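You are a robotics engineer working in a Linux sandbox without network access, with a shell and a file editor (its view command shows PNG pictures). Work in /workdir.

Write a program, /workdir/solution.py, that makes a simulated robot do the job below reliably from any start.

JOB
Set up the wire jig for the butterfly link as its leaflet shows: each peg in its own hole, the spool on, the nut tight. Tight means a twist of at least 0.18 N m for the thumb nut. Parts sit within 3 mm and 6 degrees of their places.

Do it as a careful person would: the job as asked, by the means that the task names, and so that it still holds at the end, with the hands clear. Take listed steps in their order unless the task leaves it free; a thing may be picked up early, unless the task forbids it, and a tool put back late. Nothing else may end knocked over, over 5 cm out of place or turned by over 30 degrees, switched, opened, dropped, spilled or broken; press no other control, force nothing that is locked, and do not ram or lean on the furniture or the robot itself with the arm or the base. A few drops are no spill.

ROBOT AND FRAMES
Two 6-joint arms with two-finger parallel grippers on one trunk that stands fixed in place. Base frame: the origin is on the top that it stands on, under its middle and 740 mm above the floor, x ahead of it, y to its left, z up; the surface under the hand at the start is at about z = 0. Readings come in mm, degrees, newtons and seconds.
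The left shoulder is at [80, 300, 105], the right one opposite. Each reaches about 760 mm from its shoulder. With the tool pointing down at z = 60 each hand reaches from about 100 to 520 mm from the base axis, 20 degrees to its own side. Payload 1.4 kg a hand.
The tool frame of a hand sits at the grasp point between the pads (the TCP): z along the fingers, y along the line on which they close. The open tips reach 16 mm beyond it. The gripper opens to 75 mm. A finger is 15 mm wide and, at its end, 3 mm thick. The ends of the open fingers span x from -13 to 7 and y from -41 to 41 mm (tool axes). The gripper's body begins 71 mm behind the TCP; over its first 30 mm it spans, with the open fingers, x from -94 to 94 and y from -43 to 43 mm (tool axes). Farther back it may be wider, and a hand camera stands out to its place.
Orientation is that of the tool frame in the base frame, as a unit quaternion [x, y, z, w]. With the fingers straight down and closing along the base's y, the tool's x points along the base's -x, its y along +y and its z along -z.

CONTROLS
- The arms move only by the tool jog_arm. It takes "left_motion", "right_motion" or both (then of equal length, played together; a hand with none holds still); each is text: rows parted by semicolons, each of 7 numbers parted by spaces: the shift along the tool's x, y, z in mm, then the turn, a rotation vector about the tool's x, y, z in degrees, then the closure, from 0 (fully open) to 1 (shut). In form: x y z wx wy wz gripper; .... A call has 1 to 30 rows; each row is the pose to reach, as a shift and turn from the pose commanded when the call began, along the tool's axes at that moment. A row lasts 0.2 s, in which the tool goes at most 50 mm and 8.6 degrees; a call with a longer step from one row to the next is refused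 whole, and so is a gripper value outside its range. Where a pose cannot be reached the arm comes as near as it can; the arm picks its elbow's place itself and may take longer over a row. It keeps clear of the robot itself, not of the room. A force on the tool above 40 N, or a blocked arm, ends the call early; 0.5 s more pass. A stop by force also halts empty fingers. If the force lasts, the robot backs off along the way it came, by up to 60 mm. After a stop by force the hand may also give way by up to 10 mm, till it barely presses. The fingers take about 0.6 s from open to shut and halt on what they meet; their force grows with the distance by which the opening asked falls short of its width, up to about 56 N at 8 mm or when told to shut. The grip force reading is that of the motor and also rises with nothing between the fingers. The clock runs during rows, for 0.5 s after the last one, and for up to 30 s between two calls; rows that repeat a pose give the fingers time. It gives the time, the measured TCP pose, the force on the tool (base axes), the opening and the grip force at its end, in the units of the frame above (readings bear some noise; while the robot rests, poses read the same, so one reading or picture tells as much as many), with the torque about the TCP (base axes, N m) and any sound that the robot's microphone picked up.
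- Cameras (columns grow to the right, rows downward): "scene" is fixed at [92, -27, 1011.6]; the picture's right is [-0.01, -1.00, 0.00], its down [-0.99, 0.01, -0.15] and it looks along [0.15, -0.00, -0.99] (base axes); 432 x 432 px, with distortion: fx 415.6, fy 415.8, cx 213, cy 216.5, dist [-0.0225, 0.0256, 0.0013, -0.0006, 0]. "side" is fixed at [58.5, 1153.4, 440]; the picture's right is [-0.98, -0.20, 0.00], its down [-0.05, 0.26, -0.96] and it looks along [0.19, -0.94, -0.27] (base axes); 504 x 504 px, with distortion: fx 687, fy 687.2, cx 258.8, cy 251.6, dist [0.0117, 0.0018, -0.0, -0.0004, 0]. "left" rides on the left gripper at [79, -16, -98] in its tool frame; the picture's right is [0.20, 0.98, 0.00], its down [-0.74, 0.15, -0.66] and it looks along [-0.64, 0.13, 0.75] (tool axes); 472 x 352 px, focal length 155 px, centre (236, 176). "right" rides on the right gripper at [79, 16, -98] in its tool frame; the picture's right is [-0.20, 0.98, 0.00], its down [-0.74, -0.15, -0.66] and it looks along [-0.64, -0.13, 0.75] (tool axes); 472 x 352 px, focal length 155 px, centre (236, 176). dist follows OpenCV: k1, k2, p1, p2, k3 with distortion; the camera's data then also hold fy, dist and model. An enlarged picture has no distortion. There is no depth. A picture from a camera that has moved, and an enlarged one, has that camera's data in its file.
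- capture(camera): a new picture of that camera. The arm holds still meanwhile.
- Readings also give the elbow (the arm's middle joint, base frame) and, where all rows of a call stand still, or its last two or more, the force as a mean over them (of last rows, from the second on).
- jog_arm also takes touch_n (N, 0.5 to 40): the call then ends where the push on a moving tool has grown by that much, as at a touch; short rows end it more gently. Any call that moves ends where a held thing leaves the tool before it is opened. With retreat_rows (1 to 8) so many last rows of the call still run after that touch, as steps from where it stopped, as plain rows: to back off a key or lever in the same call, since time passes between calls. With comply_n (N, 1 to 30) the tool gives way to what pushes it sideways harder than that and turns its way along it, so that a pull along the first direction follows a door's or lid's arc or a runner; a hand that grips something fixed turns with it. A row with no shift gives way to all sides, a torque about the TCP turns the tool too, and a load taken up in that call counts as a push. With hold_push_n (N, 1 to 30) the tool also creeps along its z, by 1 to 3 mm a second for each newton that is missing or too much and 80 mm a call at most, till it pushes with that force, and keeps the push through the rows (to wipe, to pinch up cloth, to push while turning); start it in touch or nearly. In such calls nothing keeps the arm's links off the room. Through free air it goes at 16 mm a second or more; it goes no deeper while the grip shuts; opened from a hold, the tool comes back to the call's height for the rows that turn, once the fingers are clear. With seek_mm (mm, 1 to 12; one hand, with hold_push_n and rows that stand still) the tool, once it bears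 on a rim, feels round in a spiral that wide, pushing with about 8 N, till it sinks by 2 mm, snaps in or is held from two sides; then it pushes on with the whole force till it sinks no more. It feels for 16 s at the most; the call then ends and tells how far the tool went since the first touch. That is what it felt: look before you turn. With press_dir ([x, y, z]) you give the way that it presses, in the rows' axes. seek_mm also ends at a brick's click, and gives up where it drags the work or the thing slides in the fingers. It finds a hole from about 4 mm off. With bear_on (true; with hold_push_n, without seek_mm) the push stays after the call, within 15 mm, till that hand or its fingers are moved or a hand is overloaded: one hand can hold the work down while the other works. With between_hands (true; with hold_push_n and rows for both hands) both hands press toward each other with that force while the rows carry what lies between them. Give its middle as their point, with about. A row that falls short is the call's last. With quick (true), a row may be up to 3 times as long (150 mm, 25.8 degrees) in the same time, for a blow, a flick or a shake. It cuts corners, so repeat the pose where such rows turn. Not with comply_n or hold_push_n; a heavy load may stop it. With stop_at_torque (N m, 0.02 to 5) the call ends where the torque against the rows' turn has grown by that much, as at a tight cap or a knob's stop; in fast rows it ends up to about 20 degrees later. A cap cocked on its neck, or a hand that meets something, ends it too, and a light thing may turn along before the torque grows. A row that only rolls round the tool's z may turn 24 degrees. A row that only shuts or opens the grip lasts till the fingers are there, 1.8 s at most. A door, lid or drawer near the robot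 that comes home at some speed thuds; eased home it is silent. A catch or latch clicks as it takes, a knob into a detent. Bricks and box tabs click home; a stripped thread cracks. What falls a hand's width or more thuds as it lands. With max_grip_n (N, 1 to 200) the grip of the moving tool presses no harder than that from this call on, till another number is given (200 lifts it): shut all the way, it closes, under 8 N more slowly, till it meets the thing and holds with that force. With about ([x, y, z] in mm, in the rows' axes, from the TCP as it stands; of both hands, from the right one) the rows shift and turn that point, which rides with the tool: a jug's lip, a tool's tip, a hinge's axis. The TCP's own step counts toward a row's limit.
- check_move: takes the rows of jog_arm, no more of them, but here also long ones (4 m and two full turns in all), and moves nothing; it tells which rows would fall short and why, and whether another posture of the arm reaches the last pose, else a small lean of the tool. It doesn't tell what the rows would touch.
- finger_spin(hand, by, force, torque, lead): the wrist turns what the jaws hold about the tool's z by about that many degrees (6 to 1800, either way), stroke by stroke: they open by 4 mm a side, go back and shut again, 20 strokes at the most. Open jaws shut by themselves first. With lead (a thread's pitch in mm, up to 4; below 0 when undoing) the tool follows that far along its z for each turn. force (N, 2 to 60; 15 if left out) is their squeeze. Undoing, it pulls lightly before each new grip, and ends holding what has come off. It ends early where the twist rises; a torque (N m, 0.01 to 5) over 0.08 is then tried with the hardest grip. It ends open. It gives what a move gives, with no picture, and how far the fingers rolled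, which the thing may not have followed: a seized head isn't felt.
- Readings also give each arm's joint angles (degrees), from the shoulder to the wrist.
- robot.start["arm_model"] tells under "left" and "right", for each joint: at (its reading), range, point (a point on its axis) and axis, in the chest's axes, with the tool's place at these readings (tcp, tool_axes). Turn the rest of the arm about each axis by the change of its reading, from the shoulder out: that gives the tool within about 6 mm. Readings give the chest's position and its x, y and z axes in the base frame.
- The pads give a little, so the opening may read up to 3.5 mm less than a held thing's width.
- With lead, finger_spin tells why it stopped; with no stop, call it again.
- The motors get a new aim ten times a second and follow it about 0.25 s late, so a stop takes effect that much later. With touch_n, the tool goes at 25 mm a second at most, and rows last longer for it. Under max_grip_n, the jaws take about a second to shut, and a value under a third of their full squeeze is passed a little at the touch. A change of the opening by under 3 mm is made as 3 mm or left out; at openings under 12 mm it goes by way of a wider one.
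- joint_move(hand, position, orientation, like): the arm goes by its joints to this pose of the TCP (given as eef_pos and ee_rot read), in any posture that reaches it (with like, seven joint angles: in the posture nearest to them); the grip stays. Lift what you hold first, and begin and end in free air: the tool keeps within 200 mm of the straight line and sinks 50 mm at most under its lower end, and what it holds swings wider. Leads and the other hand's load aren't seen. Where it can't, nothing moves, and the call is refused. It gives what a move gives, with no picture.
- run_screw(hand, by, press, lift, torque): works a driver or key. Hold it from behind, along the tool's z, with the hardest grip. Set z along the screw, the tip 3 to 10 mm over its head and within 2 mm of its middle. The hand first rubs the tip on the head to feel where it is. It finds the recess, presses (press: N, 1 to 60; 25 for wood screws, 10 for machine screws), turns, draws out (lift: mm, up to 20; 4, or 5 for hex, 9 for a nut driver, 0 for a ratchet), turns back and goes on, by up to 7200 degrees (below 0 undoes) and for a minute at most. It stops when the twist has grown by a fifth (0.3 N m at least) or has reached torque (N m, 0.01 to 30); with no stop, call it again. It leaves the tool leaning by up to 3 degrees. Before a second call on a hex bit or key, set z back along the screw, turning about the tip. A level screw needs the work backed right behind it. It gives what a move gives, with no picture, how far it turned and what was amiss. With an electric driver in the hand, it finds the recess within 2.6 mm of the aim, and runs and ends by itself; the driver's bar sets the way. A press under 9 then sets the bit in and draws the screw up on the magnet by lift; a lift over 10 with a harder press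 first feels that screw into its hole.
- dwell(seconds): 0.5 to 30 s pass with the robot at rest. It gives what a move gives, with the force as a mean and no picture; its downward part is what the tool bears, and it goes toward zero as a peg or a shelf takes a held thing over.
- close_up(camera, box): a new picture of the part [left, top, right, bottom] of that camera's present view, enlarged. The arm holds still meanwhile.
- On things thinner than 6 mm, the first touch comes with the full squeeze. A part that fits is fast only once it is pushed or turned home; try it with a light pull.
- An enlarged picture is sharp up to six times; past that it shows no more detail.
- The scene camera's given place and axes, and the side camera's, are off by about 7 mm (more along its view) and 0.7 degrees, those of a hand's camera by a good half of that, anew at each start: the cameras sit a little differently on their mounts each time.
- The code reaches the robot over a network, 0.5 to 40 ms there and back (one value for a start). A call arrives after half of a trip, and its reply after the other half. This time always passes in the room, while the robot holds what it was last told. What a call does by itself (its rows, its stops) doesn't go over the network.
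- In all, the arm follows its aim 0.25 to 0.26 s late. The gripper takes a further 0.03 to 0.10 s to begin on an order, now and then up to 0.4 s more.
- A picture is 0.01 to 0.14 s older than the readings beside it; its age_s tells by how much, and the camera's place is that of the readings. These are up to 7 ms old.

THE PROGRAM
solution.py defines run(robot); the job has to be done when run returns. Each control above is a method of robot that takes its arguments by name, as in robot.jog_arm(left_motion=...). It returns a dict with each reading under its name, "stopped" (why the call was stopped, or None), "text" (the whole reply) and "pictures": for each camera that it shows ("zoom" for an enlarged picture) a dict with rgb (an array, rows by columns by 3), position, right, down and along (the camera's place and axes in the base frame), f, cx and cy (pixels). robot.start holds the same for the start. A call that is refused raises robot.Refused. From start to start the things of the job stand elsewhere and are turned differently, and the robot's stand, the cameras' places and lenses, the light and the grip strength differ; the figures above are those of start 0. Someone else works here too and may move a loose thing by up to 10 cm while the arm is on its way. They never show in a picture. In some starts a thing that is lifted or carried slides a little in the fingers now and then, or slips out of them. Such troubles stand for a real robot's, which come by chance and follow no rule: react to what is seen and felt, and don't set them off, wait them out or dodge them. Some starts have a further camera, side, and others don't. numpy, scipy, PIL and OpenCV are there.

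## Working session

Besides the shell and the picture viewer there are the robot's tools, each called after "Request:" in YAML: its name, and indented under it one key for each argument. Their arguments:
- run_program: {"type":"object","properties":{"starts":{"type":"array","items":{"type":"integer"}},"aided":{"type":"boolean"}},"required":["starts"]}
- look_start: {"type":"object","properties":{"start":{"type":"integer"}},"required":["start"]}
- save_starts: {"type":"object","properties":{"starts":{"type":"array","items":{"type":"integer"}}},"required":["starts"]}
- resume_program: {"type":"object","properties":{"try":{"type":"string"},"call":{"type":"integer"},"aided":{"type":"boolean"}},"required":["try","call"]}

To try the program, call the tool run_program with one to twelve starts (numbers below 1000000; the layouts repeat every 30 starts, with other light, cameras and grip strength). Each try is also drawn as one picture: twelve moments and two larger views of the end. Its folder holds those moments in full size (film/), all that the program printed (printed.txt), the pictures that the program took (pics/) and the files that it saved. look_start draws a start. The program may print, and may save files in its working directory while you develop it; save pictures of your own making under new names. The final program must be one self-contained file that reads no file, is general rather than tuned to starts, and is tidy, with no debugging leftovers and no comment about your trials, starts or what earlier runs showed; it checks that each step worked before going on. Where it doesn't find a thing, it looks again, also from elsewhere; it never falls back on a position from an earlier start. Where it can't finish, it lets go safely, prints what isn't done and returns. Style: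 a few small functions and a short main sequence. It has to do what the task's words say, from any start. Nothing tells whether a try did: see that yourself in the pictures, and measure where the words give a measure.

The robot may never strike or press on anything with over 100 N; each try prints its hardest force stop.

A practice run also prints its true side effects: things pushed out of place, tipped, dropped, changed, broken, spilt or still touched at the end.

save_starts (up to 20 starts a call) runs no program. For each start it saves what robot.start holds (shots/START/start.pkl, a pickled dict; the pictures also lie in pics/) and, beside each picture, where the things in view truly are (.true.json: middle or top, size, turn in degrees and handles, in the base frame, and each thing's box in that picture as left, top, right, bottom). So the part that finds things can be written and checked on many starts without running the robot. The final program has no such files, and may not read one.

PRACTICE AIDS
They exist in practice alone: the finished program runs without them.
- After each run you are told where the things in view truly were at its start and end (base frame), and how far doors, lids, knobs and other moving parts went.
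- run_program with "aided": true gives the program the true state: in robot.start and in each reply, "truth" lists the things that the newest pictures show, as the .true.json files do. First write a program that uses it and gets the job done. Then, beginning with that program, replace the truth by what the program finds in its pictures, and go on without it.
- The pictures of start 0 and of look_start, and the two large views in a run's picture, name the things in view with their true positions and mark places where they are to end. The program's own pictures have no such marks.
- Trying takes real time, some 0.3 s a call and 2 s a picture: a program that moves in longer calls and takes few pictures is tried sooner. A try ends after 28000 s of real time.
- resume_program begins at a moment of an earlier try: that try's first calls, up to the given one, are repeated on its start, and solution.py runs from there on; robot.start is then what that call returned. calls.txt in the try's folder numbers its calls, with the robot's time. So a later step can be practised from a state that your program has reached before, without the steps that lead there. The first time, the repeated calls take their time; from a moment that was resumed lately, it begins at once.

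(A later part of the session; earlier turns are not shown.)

```bash
cd /workdir && cat src/s3_arm.py src/s4_plan.py src/s5_cell.py
```

```text
# ---------------------------------------------------------------- the arms

JOINTS = [0, 1, 3, 4, 5, 6]
OPEN = 75.
TIP = 16.
STAND_PLATE = np.array([[-38., -102, 0], [38, 102, 4]])
PADS = np.array([.5, 0, TIP - 4])


def finger_back(z):
    """Tool x of a finger's sloping edge; its straight edge, toward the camera, is at x = 7."""
    return np.interp(z, [-50, -38, -14, TIP], [-97, -56, -28.5, -5])


def hand_spheres(opening, side):
    """Spheres (x, y, z, radius) that outline the hand in the tool frame, padded away from the tips."""
    spheres = []
    for z, sign in itertools.product([16, 13, 10, 6, 2, -3, -9, -16, -24, -32, -40, -50, -60], (-1, 1)):
        thickness, pad = 3 + (TIP - z) * .25, (TIP - z) * .06
        for x in np.linspace(finger_back(z), 7, 4 + int((TIP - z) / 10)):
            spheres += [(x, sign * (opening / 2 + y), z, pad) for y in (0, thickness)]
    reach = max(38., opening / 2 + 18)
    spheres += [(x, y * reach, -73, 16) for x in (-82, -55, -28, -2) for y in (-1, -.5, 0, .5, 1)]
    spheres += [(-43, 0, z, 36) for z in (-105, -135, -165, -195)] + [(-82, 0, -102, 24)]
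    spheres += [(x, -side * 12, -120 + x * .12, 12) for x in (5, 25, 45, 65)] + [(93, -side * 16, -108, 23)]
    return np.array(spheres, float)


def camera_pose(picture):
    axes = np.column_stack([picture["right"], picture["down"], picture["along"]])
    return frame(Rotation.from_matrix(axes).as_matrix(), picture["position"])


class Arm:
    """One arm: its kinematics, the errors found in them, and its moves."""

    def __init__(self, cell, name):
        self.cell, self.name, self.side = cell, name, 1 if name == "left" else -1
        start = cell.robot.start
        model = start["arm_model"][name]
        self.home, self.limits = np.array(model["at"])[JOINTS], np.array(model["range"])[JOINTS]
        self.points = np.array(model["point"])[JOINTS] + start["chest position"]
        self.axes = unit(np.array(model["axis"])[JOINTS])
        self.home_pose = frame(Rotation.from_matrix(np.array(model["tool_axes"]).T).as_matrix(),
                               np.add(model["tcp"], start["chest position"]))
        self.mount = inv(self.reading) @ camera_pose(start["pictures"][name])
        self.lens, self.offsets, self.stand_error = self.mount, np.zeros(6), np.zeros(3)
        self.tool_error, self.local = np.eye(4), np.eye(4)
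        self.parked = np.array([55. * self.side * self.axes[0, 2], -35, 108, 80, 90, 0])
        self.closure, self.held = 0., None

    @property
    def reading(self):
        state = self.cell.state
        return frame(Rotation.from_quat(state[self.name + "_ee_rot"]).as_matrix(), state[self.name + "_eef_pos"])

    @property
    def joints(self):
        return np.array(self.cell.state[self.name + "_joint angles"])[JOINTS]

    @property
    def opening(self):
        return self.cell.state[self.name + "_opening"]

    @property
    def force(self):
        return self.cell.base[:3, :3] @ self.cell.state[self.name + "_ft_force"]

    @property
    def twist(self):
        """The torque against a clockwise turn about the upright."""
        return self.cell.state[self.name + "_moment"][2]

    @property
    def pose(self):
        return self.local @ self.corrected(self.reading, self.joints)

    @property
    def load(self):
        """The held part as it lies in the room."""
        return Part(self.held.kind, self.pose @ self.held.pose)

    @property
    def base(self):
        return self.cell.base @ shift(self.stand_error)

    @property
    def foot(self):
        return apply(self.base, self.points[0])

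    def chain(self, joints):
        """The tool's pose and each joint's point and axis in the base frame."""
        rotation, position, points, axes = np.eye(3), np.zeros(3), [], []
        for point, axis, angle in zip(self.points, self.axes, np.radians(joints - self.home)):
            points.append(rotation @ point + position)
            axes.append(rotation @ axis)
            rotation = rotation @ cv2.Rodrigues(axis * angle)[0]
            position = points[-1] - rotation @ point
        return frame(rotation, position) @ self.home_pose, np.array(points), np.array(axes)

    def forward(self, joints):
        return self.base @ self.chain(joints + self.offsets)[0] @ self.tool_error

    def corrected(self, reading, joints):
        """Where the tool truly is when the motors read this pose."""
        return self.forward(joints) @ inv(self.chain(joints)[0]) @ reading

    def solve(self, pose, near=None, margin=3.):
        """The joint readings that put the tool at the pose, or None."""
        goal = inv(self.base) @ pose @ inv(self.tool_error)
        if near is None:
            away = goal[:3, 3] - 150 * goal[:3, 2] - self.points[0]
            near = np.array([np.degrees(np.arctan2(away[1], away[0])) * self.axes[0, 2], 20, 85, 55, 90, 0])
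        joints, weight, last = near.copy(), np.array([1, 1, 1, 3, 3, 3.]), np.inf
        for _ in range(30):
            tool, points, axes = self.chain(joints + self.offsets)
            twist = np.degrees(cv2.Rodrigues(goal[:3, :3] @ tool[:3, :3].T)[0][:, 0])
            error = np.r_[goal[:3, 3] - tool[:3, 3], twist] * weight
            if norm(error) < .03:
                return joints
            if abs(last - norm(error)) < .005 * last:
                break
            last = norm(error)
            slope = np.vstack([np.radians(np.cross(axes, tool[:3, 3] - points)).T, axes.T]) * weight[:, None]
            step = np.linalg.solve(slope.T @ slope + .02 * np.eye(6), slope.T @ error)
            joints = np.clip(joints + step * min(1, 35 / np.abs(step).max()),
                             self.limits[:, 0] + margin, self.limits[:, 1] - margin)
        return None

    def slack(self, joints):
        """Degrees to the nearest joint limit."""
        return np.minimum(joints - self.limits[:, 0], self.limits[:, 1] - joints).min()

    def spheres(self, joints, hand):
        """The hand's spheres and those of wrist and forearm, placed in the room."""
        tool, points, _ = self.chain(joints + self.offsets)
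        links = np.vstack([np.linspace(points[2], points[3], 5), points[4]])
        centres = apply(self.base, np.vstack([apply(tool @ self.tool_error, hand[:, :3]), links]))
        return centres, np.r_[hand[:, 3], [45.] * len(links)]

    def rows(self, steps):
        return "; ".join(" ".join(f"{value:.3f}" for value in (*step, self.closure)) for step in steps)

    def jog(self, steps, **options):
        """Play the rows; gives whether they ended early in a way that the options ask for."""
        stopped = self.cell.call("jog_arm", **{self.name + "_motion": self.rows(steps)}, **options)["stopped"]
        if stopped and not any(option in options and word in stopped for option, word in [("stop_at_torque", "torque"), ("seek_mm", "sank")]):
            raise Trouble(stopped)
        return bool(stopped)

    def steps_to(self, poses):
        """The rows that take the tool from where it is through the poses."""
        joints, steps = self.joints, []
        for pose in poses:
            joints = self.solve(inv(self.local) @ pose, joints, margin=0.)
            if joints is None:
                raise Trouble(f"the {self.name} arm cannot reach there")
            steps.append(unscrew(inv(self.reading) @ self.chain(joints)[0]))
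        return steps

    def glide(self, step, **options):
        """Go in a straight line and let the joints come to rest."""
        count = int(np.clip(np.ceil(max(norm(step[:3]) / 10, norm(step[3:]) / 6)), 1, 28))
        self.jog([step * min(i + 1, count) / count for i in range(count + 2)], **options)

    def move(self, pose, **options):
        self.glide(*self.steps_to([pose]), **options)

    def nudge(self, vector, **options):
        """Shift the tool without turning it, so that the wrist's friction stays as it is."""
        self.glide(np.r_[vector @ self.pose[:3, :3], 0, 0, 0], **options)

    def roll(self, centre, angle, **options):
        """Turn the tool clockwise about the upright through the centre."""
        angles = np.linspace(0, angle, int(np.ceil(abs(angle) / 7.5)) + 1)[1:]
        steps = self.steps_to([turned(self.pose, centre, part_way) for part_way in angles])
        return self.jog(steps + steps[-1:], **options)

    def settle(self, pose, within):
        """Go gently to the pose and make up for what the soft joints leave undone."""
        for _ in range(5):
            miss = apply(pose, PADS) - apply(self.pose, PADS)
            if norm(miss) > 6 or norm(unscrew(inv(self.pose) @ pose)[3:]) > 1.8:
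                self.move(pose, touch_n=14)
            elif norm(miss) > within:
                self.nudge(.7 * miss, touch_n=14)

    def follow(self, path):
        """Go through a row of joint readings."""
        poses = [self.reading] + [self.chain(joints)[0] for joints in path]
        for first in range(0, len(path), 20):
            self.jog([unscrew(inv(poses[first]) @ pose) for pose in poses[first + 1:first + 21]])

    def grip(self, opening, **options):
        self.closure = float(np.clip(1 - opening / OPEN, 0, 1))
        self.jog([np.zeros(6)] * 2, **options)


# ---------------------------------------------------------------- keeping clear of things

def room_distance(cell, points, ignore=()):
    """Distance from each point to the table, the furniture, the robot's stands and the parts."""
    x, y, z = points.T
    leaflet = np.maximum.reduce([(LEAFLET_FOOT - y) * np.cos(LEAFLET_LEAN) + z * np.sin(LEAFLET_LEAN),
                                 LEAFLET_SPAN[0] - x, x - LEAFLET_SPAN[1], z - 270])
    in_base = apply(inv(cell.base), points)
    found = [z, leaflet, cylinder_distance(points - STUD * [1, 1, 0], 4, 0, STUD_TOP),
             cylinder_distance(in_base, 56, 0, 45), cylinder_distance(in_base, 40, 0, 90),
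             cylinder_distance(in_base + np.outer(z, [.35, 0, 0]), 35, 0, 1000)]
    found += [box_distance(points, box) for box in (BOARD, PLATE, RACK, BASKET)]
    for arm in cell.arms:
        at_stand = in_base - (arm.points[0] + arm.stand_error) * [1, 1, 0]
        found += [box_distance(at_stand, STAND_PLATE), cylinder_distance(at_stand, 40, 0, 60), cylinder_distance(at_stand, 55, 60, 140)]
    found += [part.distance(points) for part in cell.parts if part not in ignore]
    return np.min(found, axis=0)


def loaded_hand(arm):
    """The hand's spheres as it is now, with one for what it holds."""
    hand = hand_spheres(arm.opening, arm.side)
    if arm.held is None:
        return hand
    shape = arm.held.shape
    return np.vstack([hand, [*arm.held.centre, np.hypot(shape.radius, shape.half)],
                      [*apply(arm.held.pose, [0, 0, -shape.half - shape.stem]), shape.stem_radius]])


def clearance(arm, joints, hand, ignore=()):
    centres, radii = arm.spheres(joints, hand)
    return (room_distance(arm.cell, centres, ignore) - radii).min()


def gap_between(first, second):
    """The least gap between two sets of spheres."""
    (a, radii_a), (b, radii_b) = first, second
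    squares = (a * a).sum(1)[:, None] + (b * b).sum(1) - 2 * a @ b.T
    return (np.sqrt(np.maximum(squares, 0)) - radii_a[:, None] - radii_b).min()


def joint_line(arm, start, goal):
    """Joint readings from start to goal, in steps that fit a row."""
    poses = [arm.chain(joints)[0] for joints in np.linspace(start, goal, 9)]
    steps = np.array([unscrew(inv(a) @ b) for a, b in zip(poses, poses[1:])])
    count = int(np.ceil(8 * max(norm(steps[:, :3], axis=1).max() / 36, norm(steps[:, 3:], axis=1).max() / 7, .01)))
    return list(np.linspace(start, goal, count + 1)[1:])


def raised(arm, joints, height):
    """A posture with the tool so much higher, leaning outward if it has to."""
    pose = arm.forward(joints)
    outward = unit((pose[:3, 3] - arm.foot) * [1, 1, 0])
    for lean in (0, 12, 25):
        goal = screw(np.r_[pose[:3, 3] + height * (UP - .3 * outward), np.cross(outward, UP) * lean]) @ frame(pose[:3, :3])
        found = arm.solve(goal, joints)
        if found is not None:
            return found
    return joints


def travel(arm, goal):
    """Go to a posture by the shortest of some ways that keep clear of everything."""
    start, hand, other = arm.joints, loaded_hand(arm), arm.cell.other(arm)
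    other_spheres = other.spheres(other.joints, loaded_hand(other))

    def room(joints):
        return min(clearance(arm, joints, hand), gap_between(arm.spheres(joints, hand), other_spheres))

    def ways():
        yield [start, goal]
        for height in (30, 60, 100):
            first, last = raised(arm, start, height), raised(arm, goal, height)
            yield [start, first, last, goal]
            yield [start, first, np.r_[(first[0] + last[0]) / 2, -15, 100, 65, 90, (first[5] + last[5]) / 2], last, goal]

    ends, best = (room(start), room(goal)), (-np.inf, None)
    for stops in ways():
        path = [joints for a, b in zip(stops, stops[1:]) for joints in joint_line(arm, a, b)]
        checks = np.vstack([np.linspace(a, b, 3)[1:] for a, b in zip([start] + path, path)])
        wanted = np.minimum.reduce([np.full(len(checks), 22.), ends[0] - 2 + 2. * np.arange(len(checks)),
                                    ends[1] - 2 + 2. * np.arange(len(checks))[::-1]])
        spare = min(room(joints) - least for joints, least in zip(checks, wanted))
        best = max(best, (spare, path), key=lambda way: way[0])
        if spare >= 0:
            break
    if best[0] < -14:
        raise Trouble(f"no clear way for the {arm.name} arm")
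    arm.local = np.eye(4)
    arm.follow(best[1])


def park(arm):
    """Fold the arm over its stand, out of the scene camera's way."""
    if np.abs(arm.joints - arm.parked).max() > 5:
        travel(arm, arm.parked)


def heading_from(arm, position):
    away = position - arm.foot
    return np.degrees(np.arctan2(away[1], away[0]))


# ---------------------------------------------------------------- the robot in its room

class Cell:
    """The robot, its latest readings and what is known of the things before it."""

    def __init__(self, robot):
        self.robot, self.state = robot, robot.start
        self.base, self.scene_pose, self.parts = np.eye(4), np.eye(4), []
        self.attempt, self.failures = np.eye(4), []
        self.arms = [Arm(self, "left"), Arm(self, "right")]

    def other(self, arm):
        return self.arms[arm is self.arms[0]]

    def loose(self, kind):
        return [part for part in self.parts if part.kind == kind and not part.fitted]

    def call(self, control, **arguments):
        try:
            reply = getattr(self.robot, control)(**arguments)
        except self.robot.Refused as refusal:
            raise Trouble(f"{control} was refused: {refusal}") from refusal
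        if "left_eef_pos" in reply:
            self.state = reply
        return reply


def postures_over(arm, place, slants):
    """For each swing and pitch, a posture about so from which the hand's camera overlooks the place."""
    hand = hand_spheres(OPEN, arm.side)
    for swing, pitch in slants:
        for scale, extra in itertools.product((1, .6, .3), (0, 10, 20, -20)):
            pose = tool_pose(place, heading_from(arm, place) + swing * scale, pitch + extra) @ shift([-25, 0, -115])
            joints = arm.solve(pose, margin=5.)
            if joints is not None and clearance(arm, joints, hand) > 25:
                yield joints
                break


def finger_outline():
    """Points on the open fingers' outline in the tool frame, and the outline's direction there."""
    corners = np.array([[7, 7.35, -10.8], [7, 2.7, TIP], [7, 0, TIP], [-5, 0, TIP], [-28.5, 0, -14]]) + [0, OPEN / 2, 0]
    edges = [np.c_[np.linspace(a, b, count + 2)[1:-1] * [1, sign, 1], np.tile(unit(a - b) * [sign, 1, sign], (count, 1))]
             for sign in (1, -1) for a, b, count in zip(corners, corners[1:], (16, 3, 8, 16))]
    return np.hsplit(np.vstack(edges), 2)


def find_lens(arm, views):
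    """The camera's pose in the tool frame, from the fingers' outline against several backgrounds."""
    view, (points, along), error = views[0], finger_outline(), np.zeros(6)
    view.rgb, view.pose = np.mean([other.rgb for other in views], axis=0), arm.mount
    normals = unit(view.pixels(points + along) - view.pixels(points))[:, ::-1] * [1, -1]
    local, light = apply(inv(arm.mount), points), np.log(view.smooth.mean(2) + 10)
    for step in (2.5, .8):
        trials = error[:3] + step * np.array(list(itertools.product(range(-6, 7), repeat=3))) * [1, 1, 1.5]
        pixels = view.project(local - trials[:, None])
        contrast = sample(light, pixels + 3 * step * normals) - sample(light, pixels - 3 * step * normals)
        error[:3] = trials[np.tanh(3 * contrast).mean(1).argmax()]

    def seen(values):
        return view.project(apply(inv(screw(values)), local))

    for reach in (5, 3, 2):
        pixels = seen(error)
        offsets, clear = edge_offsets(view, pixels, normals, reach)
        error = least_squares(lambda values: np.r_[2 * clear * (((seen(values) - pixels) * normals).sum(1) - offsets),
                                                   values / np.repeat([8, .3], 3)], error, loss="soft_l1").x
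    return arm.mount @ screw(error)


def fit_errors(cell, sights):
    """Find the robot's place and each arm's offsets from sights of the jig."""
    base = cell.base
    spread = np.r_[25, 25, 1, np.tile([1.2, .5, 1.2, 2.5, 2.5, 2.5, 2, 1, 2.5, .4, .4, .4, 4, 4, 4], 2)]

    def adopt(values):
        cell.base = base @ screw([*values[:2], 0, 0, 0, values[2]])
        for arm, own in zip(cell.arms, values[3:].reshape(2, -1)):
            arm.offsets, arm.tool_error = own[:6], screw(own[6:12])
            arm.stand_error = own[12:] + (arm.home_pose - arm.chain(arm.home + arm.offsets)[0])[:3, 3]

    def errors(values):
        adopt(values)
        misses = [unscrew(inv(view.arm.corrected(view.reading, view.joints)) @ view.pose @ inv(view.arm.lens)) for view in sights]
        return np.r_[values / spread, (misses / np.array([.6, .6, .6, .2, .25, .4])).ravel()]

    adopt(least_squares(errors, np.zeros(len(spread)), loss="soft_l1", f_scale=2.).x)


def calibrate(cell):
    """Let each hand's camera look at its fingers and at the jig, and learn the arm's errors from that."""
    sights = []
    for arm in cell.arms:
        fingers, before = [], len(sights)
        for joints in postures_over(arm, HOLES.mean(0), ((0, 8), (-60, 15), (60, 15), (15, 35), (-25, 0))):
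            travel(arm, joints)
            fingers.append(look_at_hand(arm, [0, 0, 10], 58))
            doubt = 25 if len(sights) > before else 70
            view = look(cell, arm, HOLES.mean(0), 60 + doubt)
            if len(register(view, doubt, (30, 10))) >= 31:
                sights.append(view)
                fit_errors(cell, sights)
        park(arm)
        if len(sights) < before + 2:
            raise Trouble(f"the {arm.name} camera did not see the jig")
        arm.lens = find_lens(arm, fingers)
        fit_errors(cell, sights)


def follow_jig(cell):
    """With both arms out of the way, see anew where the jig is, since it may slide."""
    for arm in cell.arms:
        park(arm)
    view = look(cell, None, HOLES.mean(0), 90)
    if len(register(view, 9, (4, .3))) >= 12:
        moved = view.pose @ inv(cell.scene_pose)
        moved = screw([*(apply(moved, HOLES) - HOLES).mean(0)[:2], 0, 0, 0, unscrew(moved)[5]])
        note('jig moved', unscrew(moved))  #dbg
        cell.base, cell.scene_pose = moved @ cell.base, moved @ cell.scene_pose


def look_around(cell):
    """See whether the fitted pegs are still in their holes, and where the loose parts are."""
    follow_jig(cell)
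    view = look(cell, None, HOLES.mean(0), 90)
    note('still', [round(float(locate(part, view, 3, [], [2] * 6).score), 2) for part in cell.parts if part.fitted])  #dbg
    cell.parts = [part for part in cell.parts if part.fitted and (part.shape.bore or locate(part, view, 3, [], [2] * 6).score > .7)]
    if len(cell.parts) < len(SEATS):
        survey(cell, [(look(cell, None, centre, 175), centre, 150) for centre in TILES])


def search(cell, kind):
    """Look farther out for a part that is missing, and then from the hands."""
    survey(cell, [(look(cell, None, centre, 175), centre, 150) for centre in OUTER_TILES])
    for x, y in itertools.product(range(-330, 400, 140), (-170, -40, 90, 190)):
        if cell.loose(kind):
            return
        centre = np.array([x, y, 15.])
        arm = min(cell.arms, key=lambda arm: norm(arm.foot - centre))
        for joints in postures_over(arm, centre, [(0, 25)]):
            park(cell.other(arm))
            travel(arm, joints)
            spots = [centre + [*offset, 0] for offset in itertools.product((-35, 35), repeat=2)]
            survey(cell, [(look(cell, arm, spot, 65), spot, 45) for spot in spots])
    if not cell.loose(kind):
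        raise Trouble(f"no {kind} is to be seen")
```

```bash
cd /workdir && cat src/s6_grasp.py
```

```text
# ---------------------------------------------------------------- choosing how to hold a part

@dataclass
class Stance:
    """A way for an arm to have a part between its fingers."""
    cost: float
    arm: Arm = None
    hold: np.ndarray = None
    pose: np.ndarray = None
    opening: float = OPEN
    way: np.ndarray = None
    ready: np.ndarray = None


def cheapest(stances):
    return min(stances, key=lambda stance: stance.cost, default=Stance(np.inf))


def body_hold(kind, pitch):
    """The part in the tool frame, held by its body with the fingers pitched against its axis."""
    return Part(kind, shift(PADS) @ turn("y", pitch - 180))


def stem_hold(kind, pitch):
    """The part in the tool frame, held by its stem: from the side at a pitch of -90, from below at -180."""
    shape = SHAPES[kind]
    past_corner = [np.interp(pitch, [-180, -135, -90], [-6, 0, 3.5]), 0, shape.half + .22 * shape.stem]
    return Part(kind, shift([7, 0, TIP]) @ turn("y", pitch - 180) @ shift(past_corner))


def by_stem(hold):
    return (hold.centre - PADS) @ hold.axis > hold.shape.half + 2


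def width(hold):
    return 2 * (hold.shape.stem_radius if by_stem(hold) else hold.shape.radius)


def strain(arm, *postures):
    return sum(.12 * max(0, 14 - arm.slack(joints)) + .003 * abs(joints[5]) for joints in postures)


def eased(cell, part, pose, way, hands, offsets):
    """The cost of having the fingers about the part, with the opening and the slight shift that suit the room best."""
    options, widest = [], max(hands)
    for (opening, hand), (rise, aside) in itertools.product(hands.items(), offsets):
        moved = shift(rise * way + aside * pose[:3, 0]) @ pose
        gaps = room_distance(cell, apply(moved, hand[:, :3]), [part]) - hand[:, 3]
        options.append((.15 * np.exp(-gaps / 2.5).sum() + np.exp(2 - gaps.min()) + .1 * (rise ** 2 + aside ** 2 + widest - opening), opening, moved))
        if options[-1][0] < .5 or gaps.min() < -9:
            break
    return min(options, key=lambda option: option[0])


def stances(arm, part, hold, back=40.):
    """The ways in which the arm can hold the part so, coming from above, with a cost for tight places."""
    cell, hands = arm.cell, {width(hold) + play: hand_spheres(width(hold) + play, arm.side) for play in (13, 8)}
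    for angle in range(0, 360, 15):
        pose = part.pose @ turn("z", angle) @ inv(hold.pose)
        if pose[2, 2] > -.6:
            continue
        way, offsets = unit(UP - pose[:3, 1] * pose[2, 1]), [(0, 0), (2, 0), (4, 0), (2, 3.5 * np.sign(pose[2, 0]))]
        cost, opening, pose = eased(cell, part, pose, way, hands, offsets[:1] if by_stem(hold) or hold is arm.held else offsets)
        joints = arm.solve(pose) if cost < 30 else None
        ready = None if joints is None else arm.solve(shift(back * way) @ pose, joints)
        if ready is not None:
            room = min(clearance(arm, ready, hands[opening], [part]) - 3, clearance(arm, joints, hands[opening][:0]))
            sight = part.centre + unit(apply(pose, arm.lens[:3, 3]) - part.centre) * np.arange(20, 90, 10)[:, None]
            blocked = max(0, 9 - room_distance(cell, sight, [part]).min())
            failed = sum(norm(unscrew(inv(pose) @ other)) < 35 for other in cell.failures)
            cost += strain(arm, joints, ready) + .05 * blocked ** 2 + np.exp(1 - room / 3) + 4 * abs(pose[2, 1]) + 2 * failed ** 2
            yield Stance(cost, arm, Part(part.kind, inv(pose) @ part.pose), pose, opening, way, ready)


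def entry_height(seat):
    """How far above its seat a part begins to enter the hole or to pass over the stud."""
    shape = seat.shape
    return STUD_TOP - seat.centre[2] + shape.half + shape.stem if shape.bore else shape.stem


def seat_stance(arm, seat, hold):
    return cheapest(stances(arm, seat, hold, entry_height(seat) + (14 if seat.shape.bore else 28)))


def body_pitches(kind):
    return [0] if kind == "nut" else [0, 10, -10, 20, -20, 30, -30, 40]


def best_hold(arm, seat):
    """The cost of fitting a part with this arm if it may hold it as it likes, and that hold."""
    holds = [(.06 * abs(pitch), body_hold(seat.kind, pitch)) for pitch in body_pitches(seat.kind)[:6]]
    return min(((cost + seat_stance(arm, seat, hold).cost, hold) for cost, hold in holds), key=lambda option: option[0])


def holds_for(part):
    """Holds that lead on, the best first: (cost, hold, whether the part can go straight to its seat)."""
    kind, pitches = part.kind, body_pitches(None)
    holds = [(.06 * abs(pitch), body_hold(kind, pitch), True) for pitch in body_pitches(kind)]
    if part.shape.stem and part.tilt > (130 if part.shape.bore else 75):
        holds += [(8 + .05 * abs(pitch + part.tilt), stem_hold(kind, pitch), False) for pitch in range(-90, -211, -15)]
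    if part.shape.bore or part.tilt > 20:
        middles = {0 if part.tilt < 110 else 180: 16, 90: 22, -90: 22} if part.shape.bore else {90: 16, -90: 16}
        holds += [(cost + .06 * abs(pitch), body_hold(kind, middle + pitch), False) for middle, cost in middles.items() for pitch in pitches]
    return sorted(holds, key=lambda hold: hold[0])


def plan_grasp(cell, parts, seat):
    """The part that is easiest to bring to the seat, and the stance in which to take it."""
    best, onward = (np.inf, None, None), {}
    options = [(*hold, part) for part in parts for hold in holds_for(part)]
    for (cost, hold, direct, part), arm in itertools.product(sorted(options, key=lambda option: option[0]), cell.arms):
        key = arm, by_stem(hold) or hold.pose.tobytes()
        if cost < best[0] and key not in onward and (direct or by_stem(hold)):
            onward[key] = seat_stance(arm, seat, hold).cost if direct else min(best_hold(cell.other(arm), seat)[0], 6)
        cost += onward.get(key, np.inf) if direct or by_stem(hold) else 0
        if cost < best[0]:
            stance = cheapest(stances(arm, part, hold))
            best = min(best, (cost + stance.cost, part, stance), key=lambda option: option[0])
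    if best[1] is None:
        raise Trouble(f"no way to take the {seat.kind}")
    note('plan', seat.kind, best[1].centre, round(best[1].tilt), best[2].arm.name, 'cost', best[0], best[2].cost, 'hold', best[2].hold.centre, best[2].hold.axis, 'open', best[2].opening, best[2].ready)  #dbg
    return best[1:]


def plan_rest(arm):
    """A free place on the board to lay the held part: how it is put there, how it comes to rest, and the stance."""
    cell, kind, around = arm.cell, arm.held.kind, directions(30, 90)[-12:]
    places = np.array([[x, y, BOARD[1, 2]] for x in range(-215, 240, 15) for y in range(-55, 160, 15)], float)
    free = [place for place in places if room_distance(cell, place + 6 * UP + np.vstack([r * around for r in (0, 12, 24, 38)])).min() > 5]
    free = sorted(free, key=lambda place: norm(place) + abs(norm(place - arm.foot) - 330))[:40:4]
    for tilt in (0, 15, 30, 180, 165, 150, 45, 135) if arm.held.shape.bore else (90, 0, 180, 60, 120):
        options, rest_tilt = [], 180 * (tilt > 90) if arm.held.shape.bore or tilt % 180 == 0 else 90
        next_hold = stem_hold(kind, -rest_tilt) if rest_tilt and arm.held.shape.stem else body_hold(kind, rest_tilt)
        for place, heading in itertools.product(free, range(0, 360 if tilt % 180 else 1, 30)):
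            put, rest = (resting(kind, (turn("z", heading) @ turn("y", angle))[:3, 2], place + 100 * UP, -UP) for angle in (tilt, rest_tilt))
            stance = cheapest(stances(arm, put, arm.held, 30))
            if stance.cost < 15:
                again = cheapest(stance for other in cell.arms for stance in stances(other, rest, next_hold))
                options.append((stance.cost + again.cost, put, rest, stance))
                if options[-1][0] < 4 + .3 * len(options):
                    break
        if options:
            return min(options, key=lambda option: option[0])[1:]
    raise Trouble(f"nowhere to lay the {kind}")


def plan_meeting(giver, seat):
    """Postures in which the other arm can take, by its body, the part that the giver holds by its stem."""
    cell, taker = giver.cell, giver.cell.other(giver)
    hold = best_hold(taker, seat)[1]
    hold.pose = shift([0, 0, 1.5 * (hold.shape.bore > 0)]) @ hold.pose
    opening, best = width(hold) + 14, (Stance(np.inf), None, None)

    def postures(arm, held, place, hand):
        for angle in range(0, 360, 20):
            pose = place @ turn("z", angle) @ inv(held.pose)
            joints = arm.solve(pose, margin=8.) if pose[2, 2] < .35 else None
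            ready = None if joints is None else arm.solve(pose @ shift([0, 0, -45]), joints)
            if ready is not None and min(clearance(arm, posture, hand) for posture in (joints, ready)) > 20:
                centres, radii = arm.spheres(joints, hand[hand[:, 2] < -20])
                yield pose, joints, ready, (centres, radii)

    for (x, z), dip, swing in itertools.product(((290, 130), (240, 170), (330, 200)), (45, 25, 65, 5), (0, 25, -25)):
        centre = apply(cell.base, [x, 0, z])
        place = tool_pose(centre, heading_from(taker, centre) + swing * taker.side - 20 * taker.side, 90 - dip) @ turn("y", 180)
        gives = list(postures(giver, giver.held, place, hand_spheres(giver.opening, giver.side)))
        takes = postures(taker, hold, place, hand_spheres(opening + 25, taker.side)) if gives else []
        for (_, given, _, giver_spheres), (pose, joints, ready, spheres) in itertools.product(gives, takes):
            gap = gap_between(giver_spheres, spheres)
            cost = strain(giver, given) + strain(taker, joints, ready) + 5 * np.exp(-gap / 12)
            if gap > 8 and cost < best[0].cost:
                best = Stance(cost, taker, hold, pose, opening, -pose[:3, 2], ready), given, gap
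        if best[0].cost < 1.2:
            break
    if best[1] is None:
        raise Trouble("the hands cannot meet")
    note('meeting', best[0].cost, best[2], best[0].pose[:3, 3], best[0].way, best[0].ready, best[1])  #dbg
    return best[:2]
```

```bash
cd /workdir && cat src/s7_act.py
```

```text
# ---------------------------------------------------------------- handling the parts

def sight_part(arm, part, radius, axes):
    """The part as the hand's camera shows it near where it is expected. Its size there corrects the hand's pose."""
    view, known = look(arm.cell, arm, part.centre, part.shape.size + radius + 3), radius < 8
    seen = locate(part, view, radius, axes, [min(radius, 12) / 2] * 3 + [6] * 3)
    seen = levelled(locate(seen, view, 3, axes_near(seen.axis), [3, 3, 3, 5, 5, 5]), view)
    placed = slid(seen, view.eye, part.centre) if known or arm.cell.other(arm).held else grounded(seen, view.eye)
    note('sight', part.kind, placed.centre, 'raw', seen.centre[2], 'moved', placed.centre - part.centre, 'tilt', seen.tilt, 'turned', angle_between(seen.axis, part.axis), 'score', seen.score); shot(view, seen)  #dbg
    if seen.score < .85:
        raise Trouble(f"the {part.kind} is not where it was")
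    arm.local = shift((.45 if known else .85) * (placed.centre - seen.centre)) @ arm.local
    return placed


def sight_held(arm, lifted=True):
    """Check that the part is in the fingers and see how it sits. Once lifted, it has most likely slid down."""
    held, down = arm.held, -arm.pose[2, :3]
    if not -5 < arm.opening - width(held) < 2:
        raise Trouble(f"the {held.kind} is not in the fingers")
    view = look_at_hand(arm, held.centre, held.shape.size + 10)
    axes = np.array([turn("y", angle)[:3, :3] @ unit(held.axis * [1, 0, 1]) for angle in range(-30, 31, 6)])
    seen = locate(held, view, 8, axes, [2, 2, 2, 3, 5, 3])
    likely = slid(seen, view.eye, held.centre, np.eye(3) + np.outer(down, down) * (-.9 if lifted else 9)).centre
    raw = seen.centre.copy()  #dbg
    seen.pose[:3, 3] += np.clip(.8 - .15 * norm(likely - held.centre), 0, 1) * (likely - seen.centre)
    note('held', seen.centre, 'raw', raw, 'moved', seen.centre - held.centre, 'axis', seen.axis, 'turned', angle_between(seen.axis, held.axis), 'score', seen.score, 'open', arm.opening); shot(view, seen)  #dbg
    if seen.score < .5:
        raise Trouble(f"the {held.kind} sits badly in the fingers")
    arm.held = seen


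def sight_jig(arm):
    """Correct the hand's pose by the holes that its camera shows."""
    view = look(arm.cell, arm, HOLES.mean(0), 62)
    before = view.pose
    holes = register(view, 9, (3, .7))
    if len(holes) == 0:
        raise Trouble("the jig's holes are not to be seen")
    was = arm.pose  #dbg
    arm.local = view.pose @ inv(before) @ arm.local
    note('jig', len(holes), unscrew(inv(was) @ arm.pose))  #dbg


def approach(stance, opening=None):
    """Take the other arm out of the way and go to where the stance begins."""
    arm = stance.arm
    arm.cell.attempt = stance.pose
    park(arm.cell.other(arm))
    if opening:
        arm.grip(opening)
    travel(arm, stance.ready)


def close_on(stance, part):
    """Bring the fingers round the part, led by the camera, and shut them."""
    arm, beside_body = stance.arm, by_stem(stance.hold) and abs(part.axis @ stance.way) < .7
    stops = np.array([(part.shape.half + 12) * stance.way, 0 * UP]) - 4 * beside_body * part.axis
    arm.grip(stance.opening)
    for stop in [*stops, 0 * UP][:2 + beside_body]:
        arm.settle(shift(stop) @ aligned(stance.pose, stance.hold.pose, part.pose), within=1.5)
        part = sight_part(arm, part, 6, axes_near(part.axis))
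        arm.settle(shift(stop) @ aligned(stance.pose, stance.hold.pose, part.pose), within=1)
    arm.held = Part(part.kind, inv(arm.pose) @ part.pose)
    note('closing', arm.held.centre - stance.hold.centre, arm.held.axis)  #dbg
    arm.held.pose[1, 3] = 0
    arm.grip(0, max_grip_n=40)
    sight_held(arm, lifted=False)


def lift(arm, seat):
    """Raise the held part clear of what it stood on or in."""
    on_seat = arm.load.apart(seat) < 12
    arm.nudge(max(30, on_seat * (entry_height(seat) + 12 + seat.centre[2] - arm.load.centre[2])) * UP)


def pick(cell, parts, seat):
    """Take up the part that is easiest to bring to the seat; gives the arm that holds it."""
    for _ in range(4):
        part, stance = plan_grasp(cell, parts, seat)
        approach(stance, stance.opening + 12)
        room = min([40] + [part.apart(other) for other in cell.parts if other.kind == part.kind and other is not part])
        seen = sight_part(stance.arm, part, max(room / 2, 9), all_axes(part.kind))
        as_planned = angle_between(seen.axis, part.axis) < 10 and norm(seen.centre - part.centre) < (5 if stance.cost > 2 else 10)
        part.pose = seen.pose
        if as_planned:
            close_on(stance, seen)
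            cell.parts.remove(part)
            lift(stance.arm, seat)
            return stance.arm
    raise Trouble(f"it is not clear how the {seat.kind} lies")


def let_go(arm, opening, away):
    arm.held = None
    arm.grip(opening)
    arm.nudge(away)


def lower(arm, goal, steer=False, stride=2.5):
    """Lower the held part's nose to the goal step by step. Gives False, easing off, if something bears it first."""
    free, lag = arm.force[2], 0.
    while (miss := goal - arm.load.nose)[2] < -1:
        step = np.r_[.6 * steer * miss[:2], np.clip(miss[2], -stride, -1.5)]
        arm.nudge(step)
        lag = max(0., lag + miss[2] - step[2] - (goal - arm.load.nose)[2])
        note('  down', arm.load.nose - goal, 'lag', lag, arm.force)  #dbg
        if lag > 1 and lag + arm.force[2] - free > 10:
            arm.nudge(.7 * lag * UP)
            return False
    return True


def lay_down(arm):
    put, rest, stance = plan_rest(arm)
    note('lay', put.centre, put.axis, stance.cost)  #dbg
    approach(stance)
    arm.settle(shift(12 * UP) @ stance.pose, within=2)
    lower(arm, put.nose - 8 * UP)
    note('laid', arm.load.centre - put.centre)  #dbg
    let_go(arm, arm.opening + 12, 35 * stance.way)
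    arm.cell.parts.append(rest)


def hand_over(giver, seat):
    """Pass a part that is held by its stem to the other hand, which takes it by its body."""
    sight_held(giver)
    stance, joints = plan_meeting(giver, seat)
    taker = stance.arm
    travel(giver, joints)
    sight_held(giver)
    taker.grip(stance.opening + 20)
    travel(taker, stance.ready)
    close_on(stance, sight_part(taker, giver.load, 20, axes_near(giver.load.axis)))
    let_go(giver, giver.opening + 14, -45 * giver.pose[:3, 2])
    park(giver)
    return taker


# ---------------------------------------------------------------- fitting the parts

def allowed_gap(seat):
    """How high above its seat a part may stay when it is put on; the nut stays on the thread."""
    return 11. if seat.kind == "nut" else 2.


def held_gap(arm, seat):
    """How high the hand's camera shows the held part above its seat."""
    sight_jig(arm)
    sight_held(arm)
    note('gap', arm.load.nose - seat.nose, arm.force)  #dbg
    return (arm.load.nose - seat.nose)[2]


def put_on(arm, seat):
    """Lead the held part by sight into its hole or over the stud, and down till something bears it."""
    mouth = seat.nose + entry_height(seat) * UP
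    for height in (4, -4):
        sight_jig(arm)
        if not lower(arm, mouth + height * UP, steer=True):
            return
    if lower(arm, seat.nose + (allowed_gap(seat) + 2) * UP, stride=6):
        lower(arm, seat.nose - 8 * UP)


def insert(arm, seat):
    """Bring the held part down on its seat and let go of it. Gives False if it is not held well enough for that."""
    for attempt in range(4):
        stance = seat_stance(arm, seat, arm.held)
        if stance.cost > 25 or arm.held.tilt < (165 if seat.kind == "nut" else 137):
            return False
        approach(stance)
        sight_held(arm)
        if angle_between(arm.held.axis, stance.hold.axis) > 4 or norm(arm.held.centre - stance.hold.centre) > 5:
            continue
        arm.settle(shift((entry_height(seat) + 11) * UP) @ aligned(stance.pose, arm.held.pose, seat.pose), within=1.5)
        put_on(arm, seat)
        gap = held_gap(arm, seat)
        if gap > allowed_gap(seat) + 2:
            note('BLOCKED', arm.load.nose - seat.nose - entry_height(seat) * UP)  #dbg
            arm.jog([np.zeros(6)] * 3, hold_push_n=12 + 4 * attempt, seek_mm=7, press_dir=(-arm.pose[2, :3]).round(3).tolist())
            note('seek', arm.load.nose - seat.nose - entry_height(seat) * UP, arm.force)  #dbg
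            gap = held_gap(arm, seat)
        if gap < allowed_gap(seat) + 2:
            let_go(arm, stance.opening, 30 * stance.way)
            return True
        if abs(gap - entry_height(seat)) < 5:
            on_rim = slid(arm.load, apply(arm.pose, arm.lens[:3, 3]), seat.centre + entry_height(seat) * UP, np.diag(UP))
            arm.held.pose = inv(arm.pose) @ on_rim.pose
        lift(arm, seat)
    raise Trouble(f"the {seat.kind} does not go on")


def seat_gap(arm, seat):
    """How high the hand's camera shows the part above its seat; endless if it is not there."""
    sight_jig(arm)
    view = look(arm.cell, arm, seat.centre, seat.shape.size + 14)
    seen = slid(locate(seat, view, 10, axes_near(UP), [3] * 6), view.eye, seat.centre, np.diag([1, 1, 0]))
    note('SEATED', seat.kind, seen.centre - seat.centre, seen.tilt, seen.score); shot(view, seen)  #dbg
    gap = (seen.centre - seat.centre)[2]
    return gap if seen.score > .85 and seen.tilt < 5 and seen.apart(seat) < 2 and gap > -2.5 else np.inf


def hover(cell, seat):
    """Bring an empty hand over the seat; gives its stance there."""
    parts, cell.parts = cell.parts, [part for part in cell.parts if part.fitted or part.apart(seat) > 40]
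    stance = cheapest(seat_stance(arm, seat, best_hold(arm, seat)[1]) for arm in cell.arms)
    cell.parts = parts
    if stance.arm is None:
        raise Trouble(f"the {seat.kind}'s place is out of reach")
    approach(stance, stance.opening)
    return stance


def stroke_span(stance, seat):
    """From and to which turn, from the stance, the hand can go round the nut."""
    arm, span = stance.arm, []
    hand = hand_spheres(stance.opening, arm.side)
    for sign in (-1, 1):
        angle, joints = 0, stance.ready
        while abs(angle) < 150:
            joints = arm.solve(turned(stance.pose, seat.centre, angle + 10 * sign), joints, margin=6.)
            if joints is None or clearance(arm, joints, hand[hand[:, 2] < -20]) < 12:
                break
            angle += 10 * sign
        span.append(angle)
    first = max(span[0], min(-85, span[1] - 170))
    return first, min(span[1], first + 170)


def run_down(stance, seat, gap):
    """Spin the nut lightly, stroke by stroke, till it resists; gives the twist that the free strokes took."""
    arm, (first, last), drags = stance.arm, stroke_span(stance, seat), []
    start = turned(stance.pose, seat.centre, first)
    arm.grip(stance.opening)
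    arm.move(shift(25 * UP) @ start)
    arm.settle(start, within=1.5)
    nut = Part("nut", shift(gap * UP) @ seat.pose)
    view = look(arm.cell, arm, nut.centre, nut.shape.size + 10)
    nut = slid(locate(nut, view, 5, [UP], [3] * 6), view.eye, nut.centre, np.diag(UP))
    note('nut', first, last, nut.centre - seat.centre, nut.score); shot(view, nut)  #dbg
    start = shift((nut.centre - seat.centre) * [1, 1, 0]) @ start
    for _ in range(int((gap + 3) / PITCH * 360 / max(last - first, 30))):
        arm.move(start)
        arm.grip(0, max_grip_n=15)
        if abs(arm.opening - width(stance.hold)) > 5:
            raise Trouble("the nut is not between the fingers")
        resists = arm.roll(nut.centre, last - first, stop_at_torque=.15)
        note('  stroke', arm.pose[:3, 3] - seat.centre, arm.force, arm.twist, arm.opening, resists)  #dbg
        drags += [] if resists else [arm.twist]
        arm.grip(stance.opening)
        if resists:
            break
        arm.roll(nut.centre, first - last)
    return drags


def tighten(cell, seat):
    """Run the nut down to the collar and twist it until it is tight."""
    stance, drags = hover(cell, seat), []
    arm, gap = stance.arm, seat_gap(stance.arm, seat)
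    for _ in range(4):
        if gap > allowed_gap(seat):
            raise Trouble("the nut is not on the stud")
        drags += run_down(stance, seat, gap)
        arm.nudge(25 * UP)
        arm.move(shift(25 * UP) @ stance.pose)
        gap = seat_gap(arm, seat)
        if gap < 2:
            arm.settle(stance.pose, within=1)
            arm.grip(0, max_grip_n=200)
            twists, wanted = [0], NUT_TWIST + np.clip(np.median(drags or [.1]), 0, .25)
            while min(twists[-2:]) < wanted and twists[-1] < wanted + .2 and len(twists) < 35:
                arm.roll(seat.centre, 1.5)
                twists.append(arm.twist)
            note('TWISTS', wanted, twists)  #dbg
            let_go(arm, stance.opening, 30 * UP)
            if twists[-1] >= wanted:
                return
    raise Trouble("the nut does not come tight")


def fit(cell, seat):
    """Bring a part to the seat. Gives False if it has only been laid down to be taken anew."""
    if not cell.loose(seat.kind):
        search(cell, seat.kind)
    parts = cell.loose(seat.kind)
    arm = pick(cell, [part for part in parts if box_distance(part.centre * [1, 1, 0], PLATE) <= 0] or parts, seat)
    if by_stem(arm.held):
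        arm = hand_over(arm, seat)
    if not insert(arm, seat):
        lay_down(arm)
        return False
    if seat_gap(arm, seat) > allowed_gap(seat):
        raise Trouble(f"the {seat.kind} is not in its place")
    return True


def empty_hands(cell, seat):
    """Lay down what is held and get both hands clear."""
    for arm in sorted(cell.arms, key=lambda arm: 1 + by_stem(arm.held) if arm.held else 0):
        other = cell.other(arm)
        if norm((arm.pose - other.pose)[:3, 3]) < 80:
            let_go(arm, arm.opening + 12, -70 * arm.pose[:3, 2])
        elif arm.held and arm.opening > 2:
            lift(arm, seat)
            lay_down(arm)
        elif clearance(arm, arm.joints, loaded_hand(arm)) < 20:
            let_go(arm, arm.opening + 6, 35 * UP)
        arm.held = None


def persist(cell, seat):
    """Fit a part at the seat. After each trouble, clear the hands, look anew and try again."""
    troubled = False
    for _ in range(12):
        try:
            if troubled:
                empty_hands(cell, seat)
                look_around(cell)
            if (troubled and seat_gap(hover(cell, seat).arm, seat) <= allowed_gap(seat)) or fit(cell, seat):
                if seat.kind == "nut":
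                    tighten(cell, seat)
                cell.parts = [part for part in cell.parts if part.fitted or part.apart(seat) > 10] + [seat]
                return
            troubled = False
        except Trouble as trouble:
            print(f"{seat.kind}: {trouble}")
            note('TROUBLE', trouble)  #dbg
            troubled = True
            cell.failures.append(cell.attempt)
    raise Trouble(f"the {seat.kind} could not be fitted")


def unfilled(cell):
    return [seat for seat in SEATS if seat not in cell.parts]


def give_up(cell):
    """Leave nothing in the hands and take them away, as far as that can be done."""
    with contextlib.suppress(Trouble):
        empty_hands(cell, (unfilled(cell) or SEATS)[0])
    for arm in cell.arms:
        with contextlib.suppress(Trouble):
            if arm.held:
                lower(arm, arm.load.nose * [1, 1, 0] - 8 * UP)
                let_go(arm, arm.opening + 12, 35 * UP)
            park(arm)


def run(robot):
    cell = Cell(robot)
    try:
        for arm in cell.arms:
            arm.follow(joint_line(arm, arm.joints, arm.parked))
        find_jig(cell)
        calibrate(cell)
        look_around(cell)
        for _ in range(3):
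            for seat in unfilled(cell):
                persist(cell, seat)
            look_around(cell)
            if not unfilled(cell):
                note('DONE')  #dbg
                return
    except Trouble as trouble:
        print(f"Stopped: {trouble}.")
        note('TROUBLE final', trouble)  #dbg
        give_up(cell)
    print("Not fitted:", ", ".join(seat.kind for seat in unfilled(cell)) or "nothing")
```

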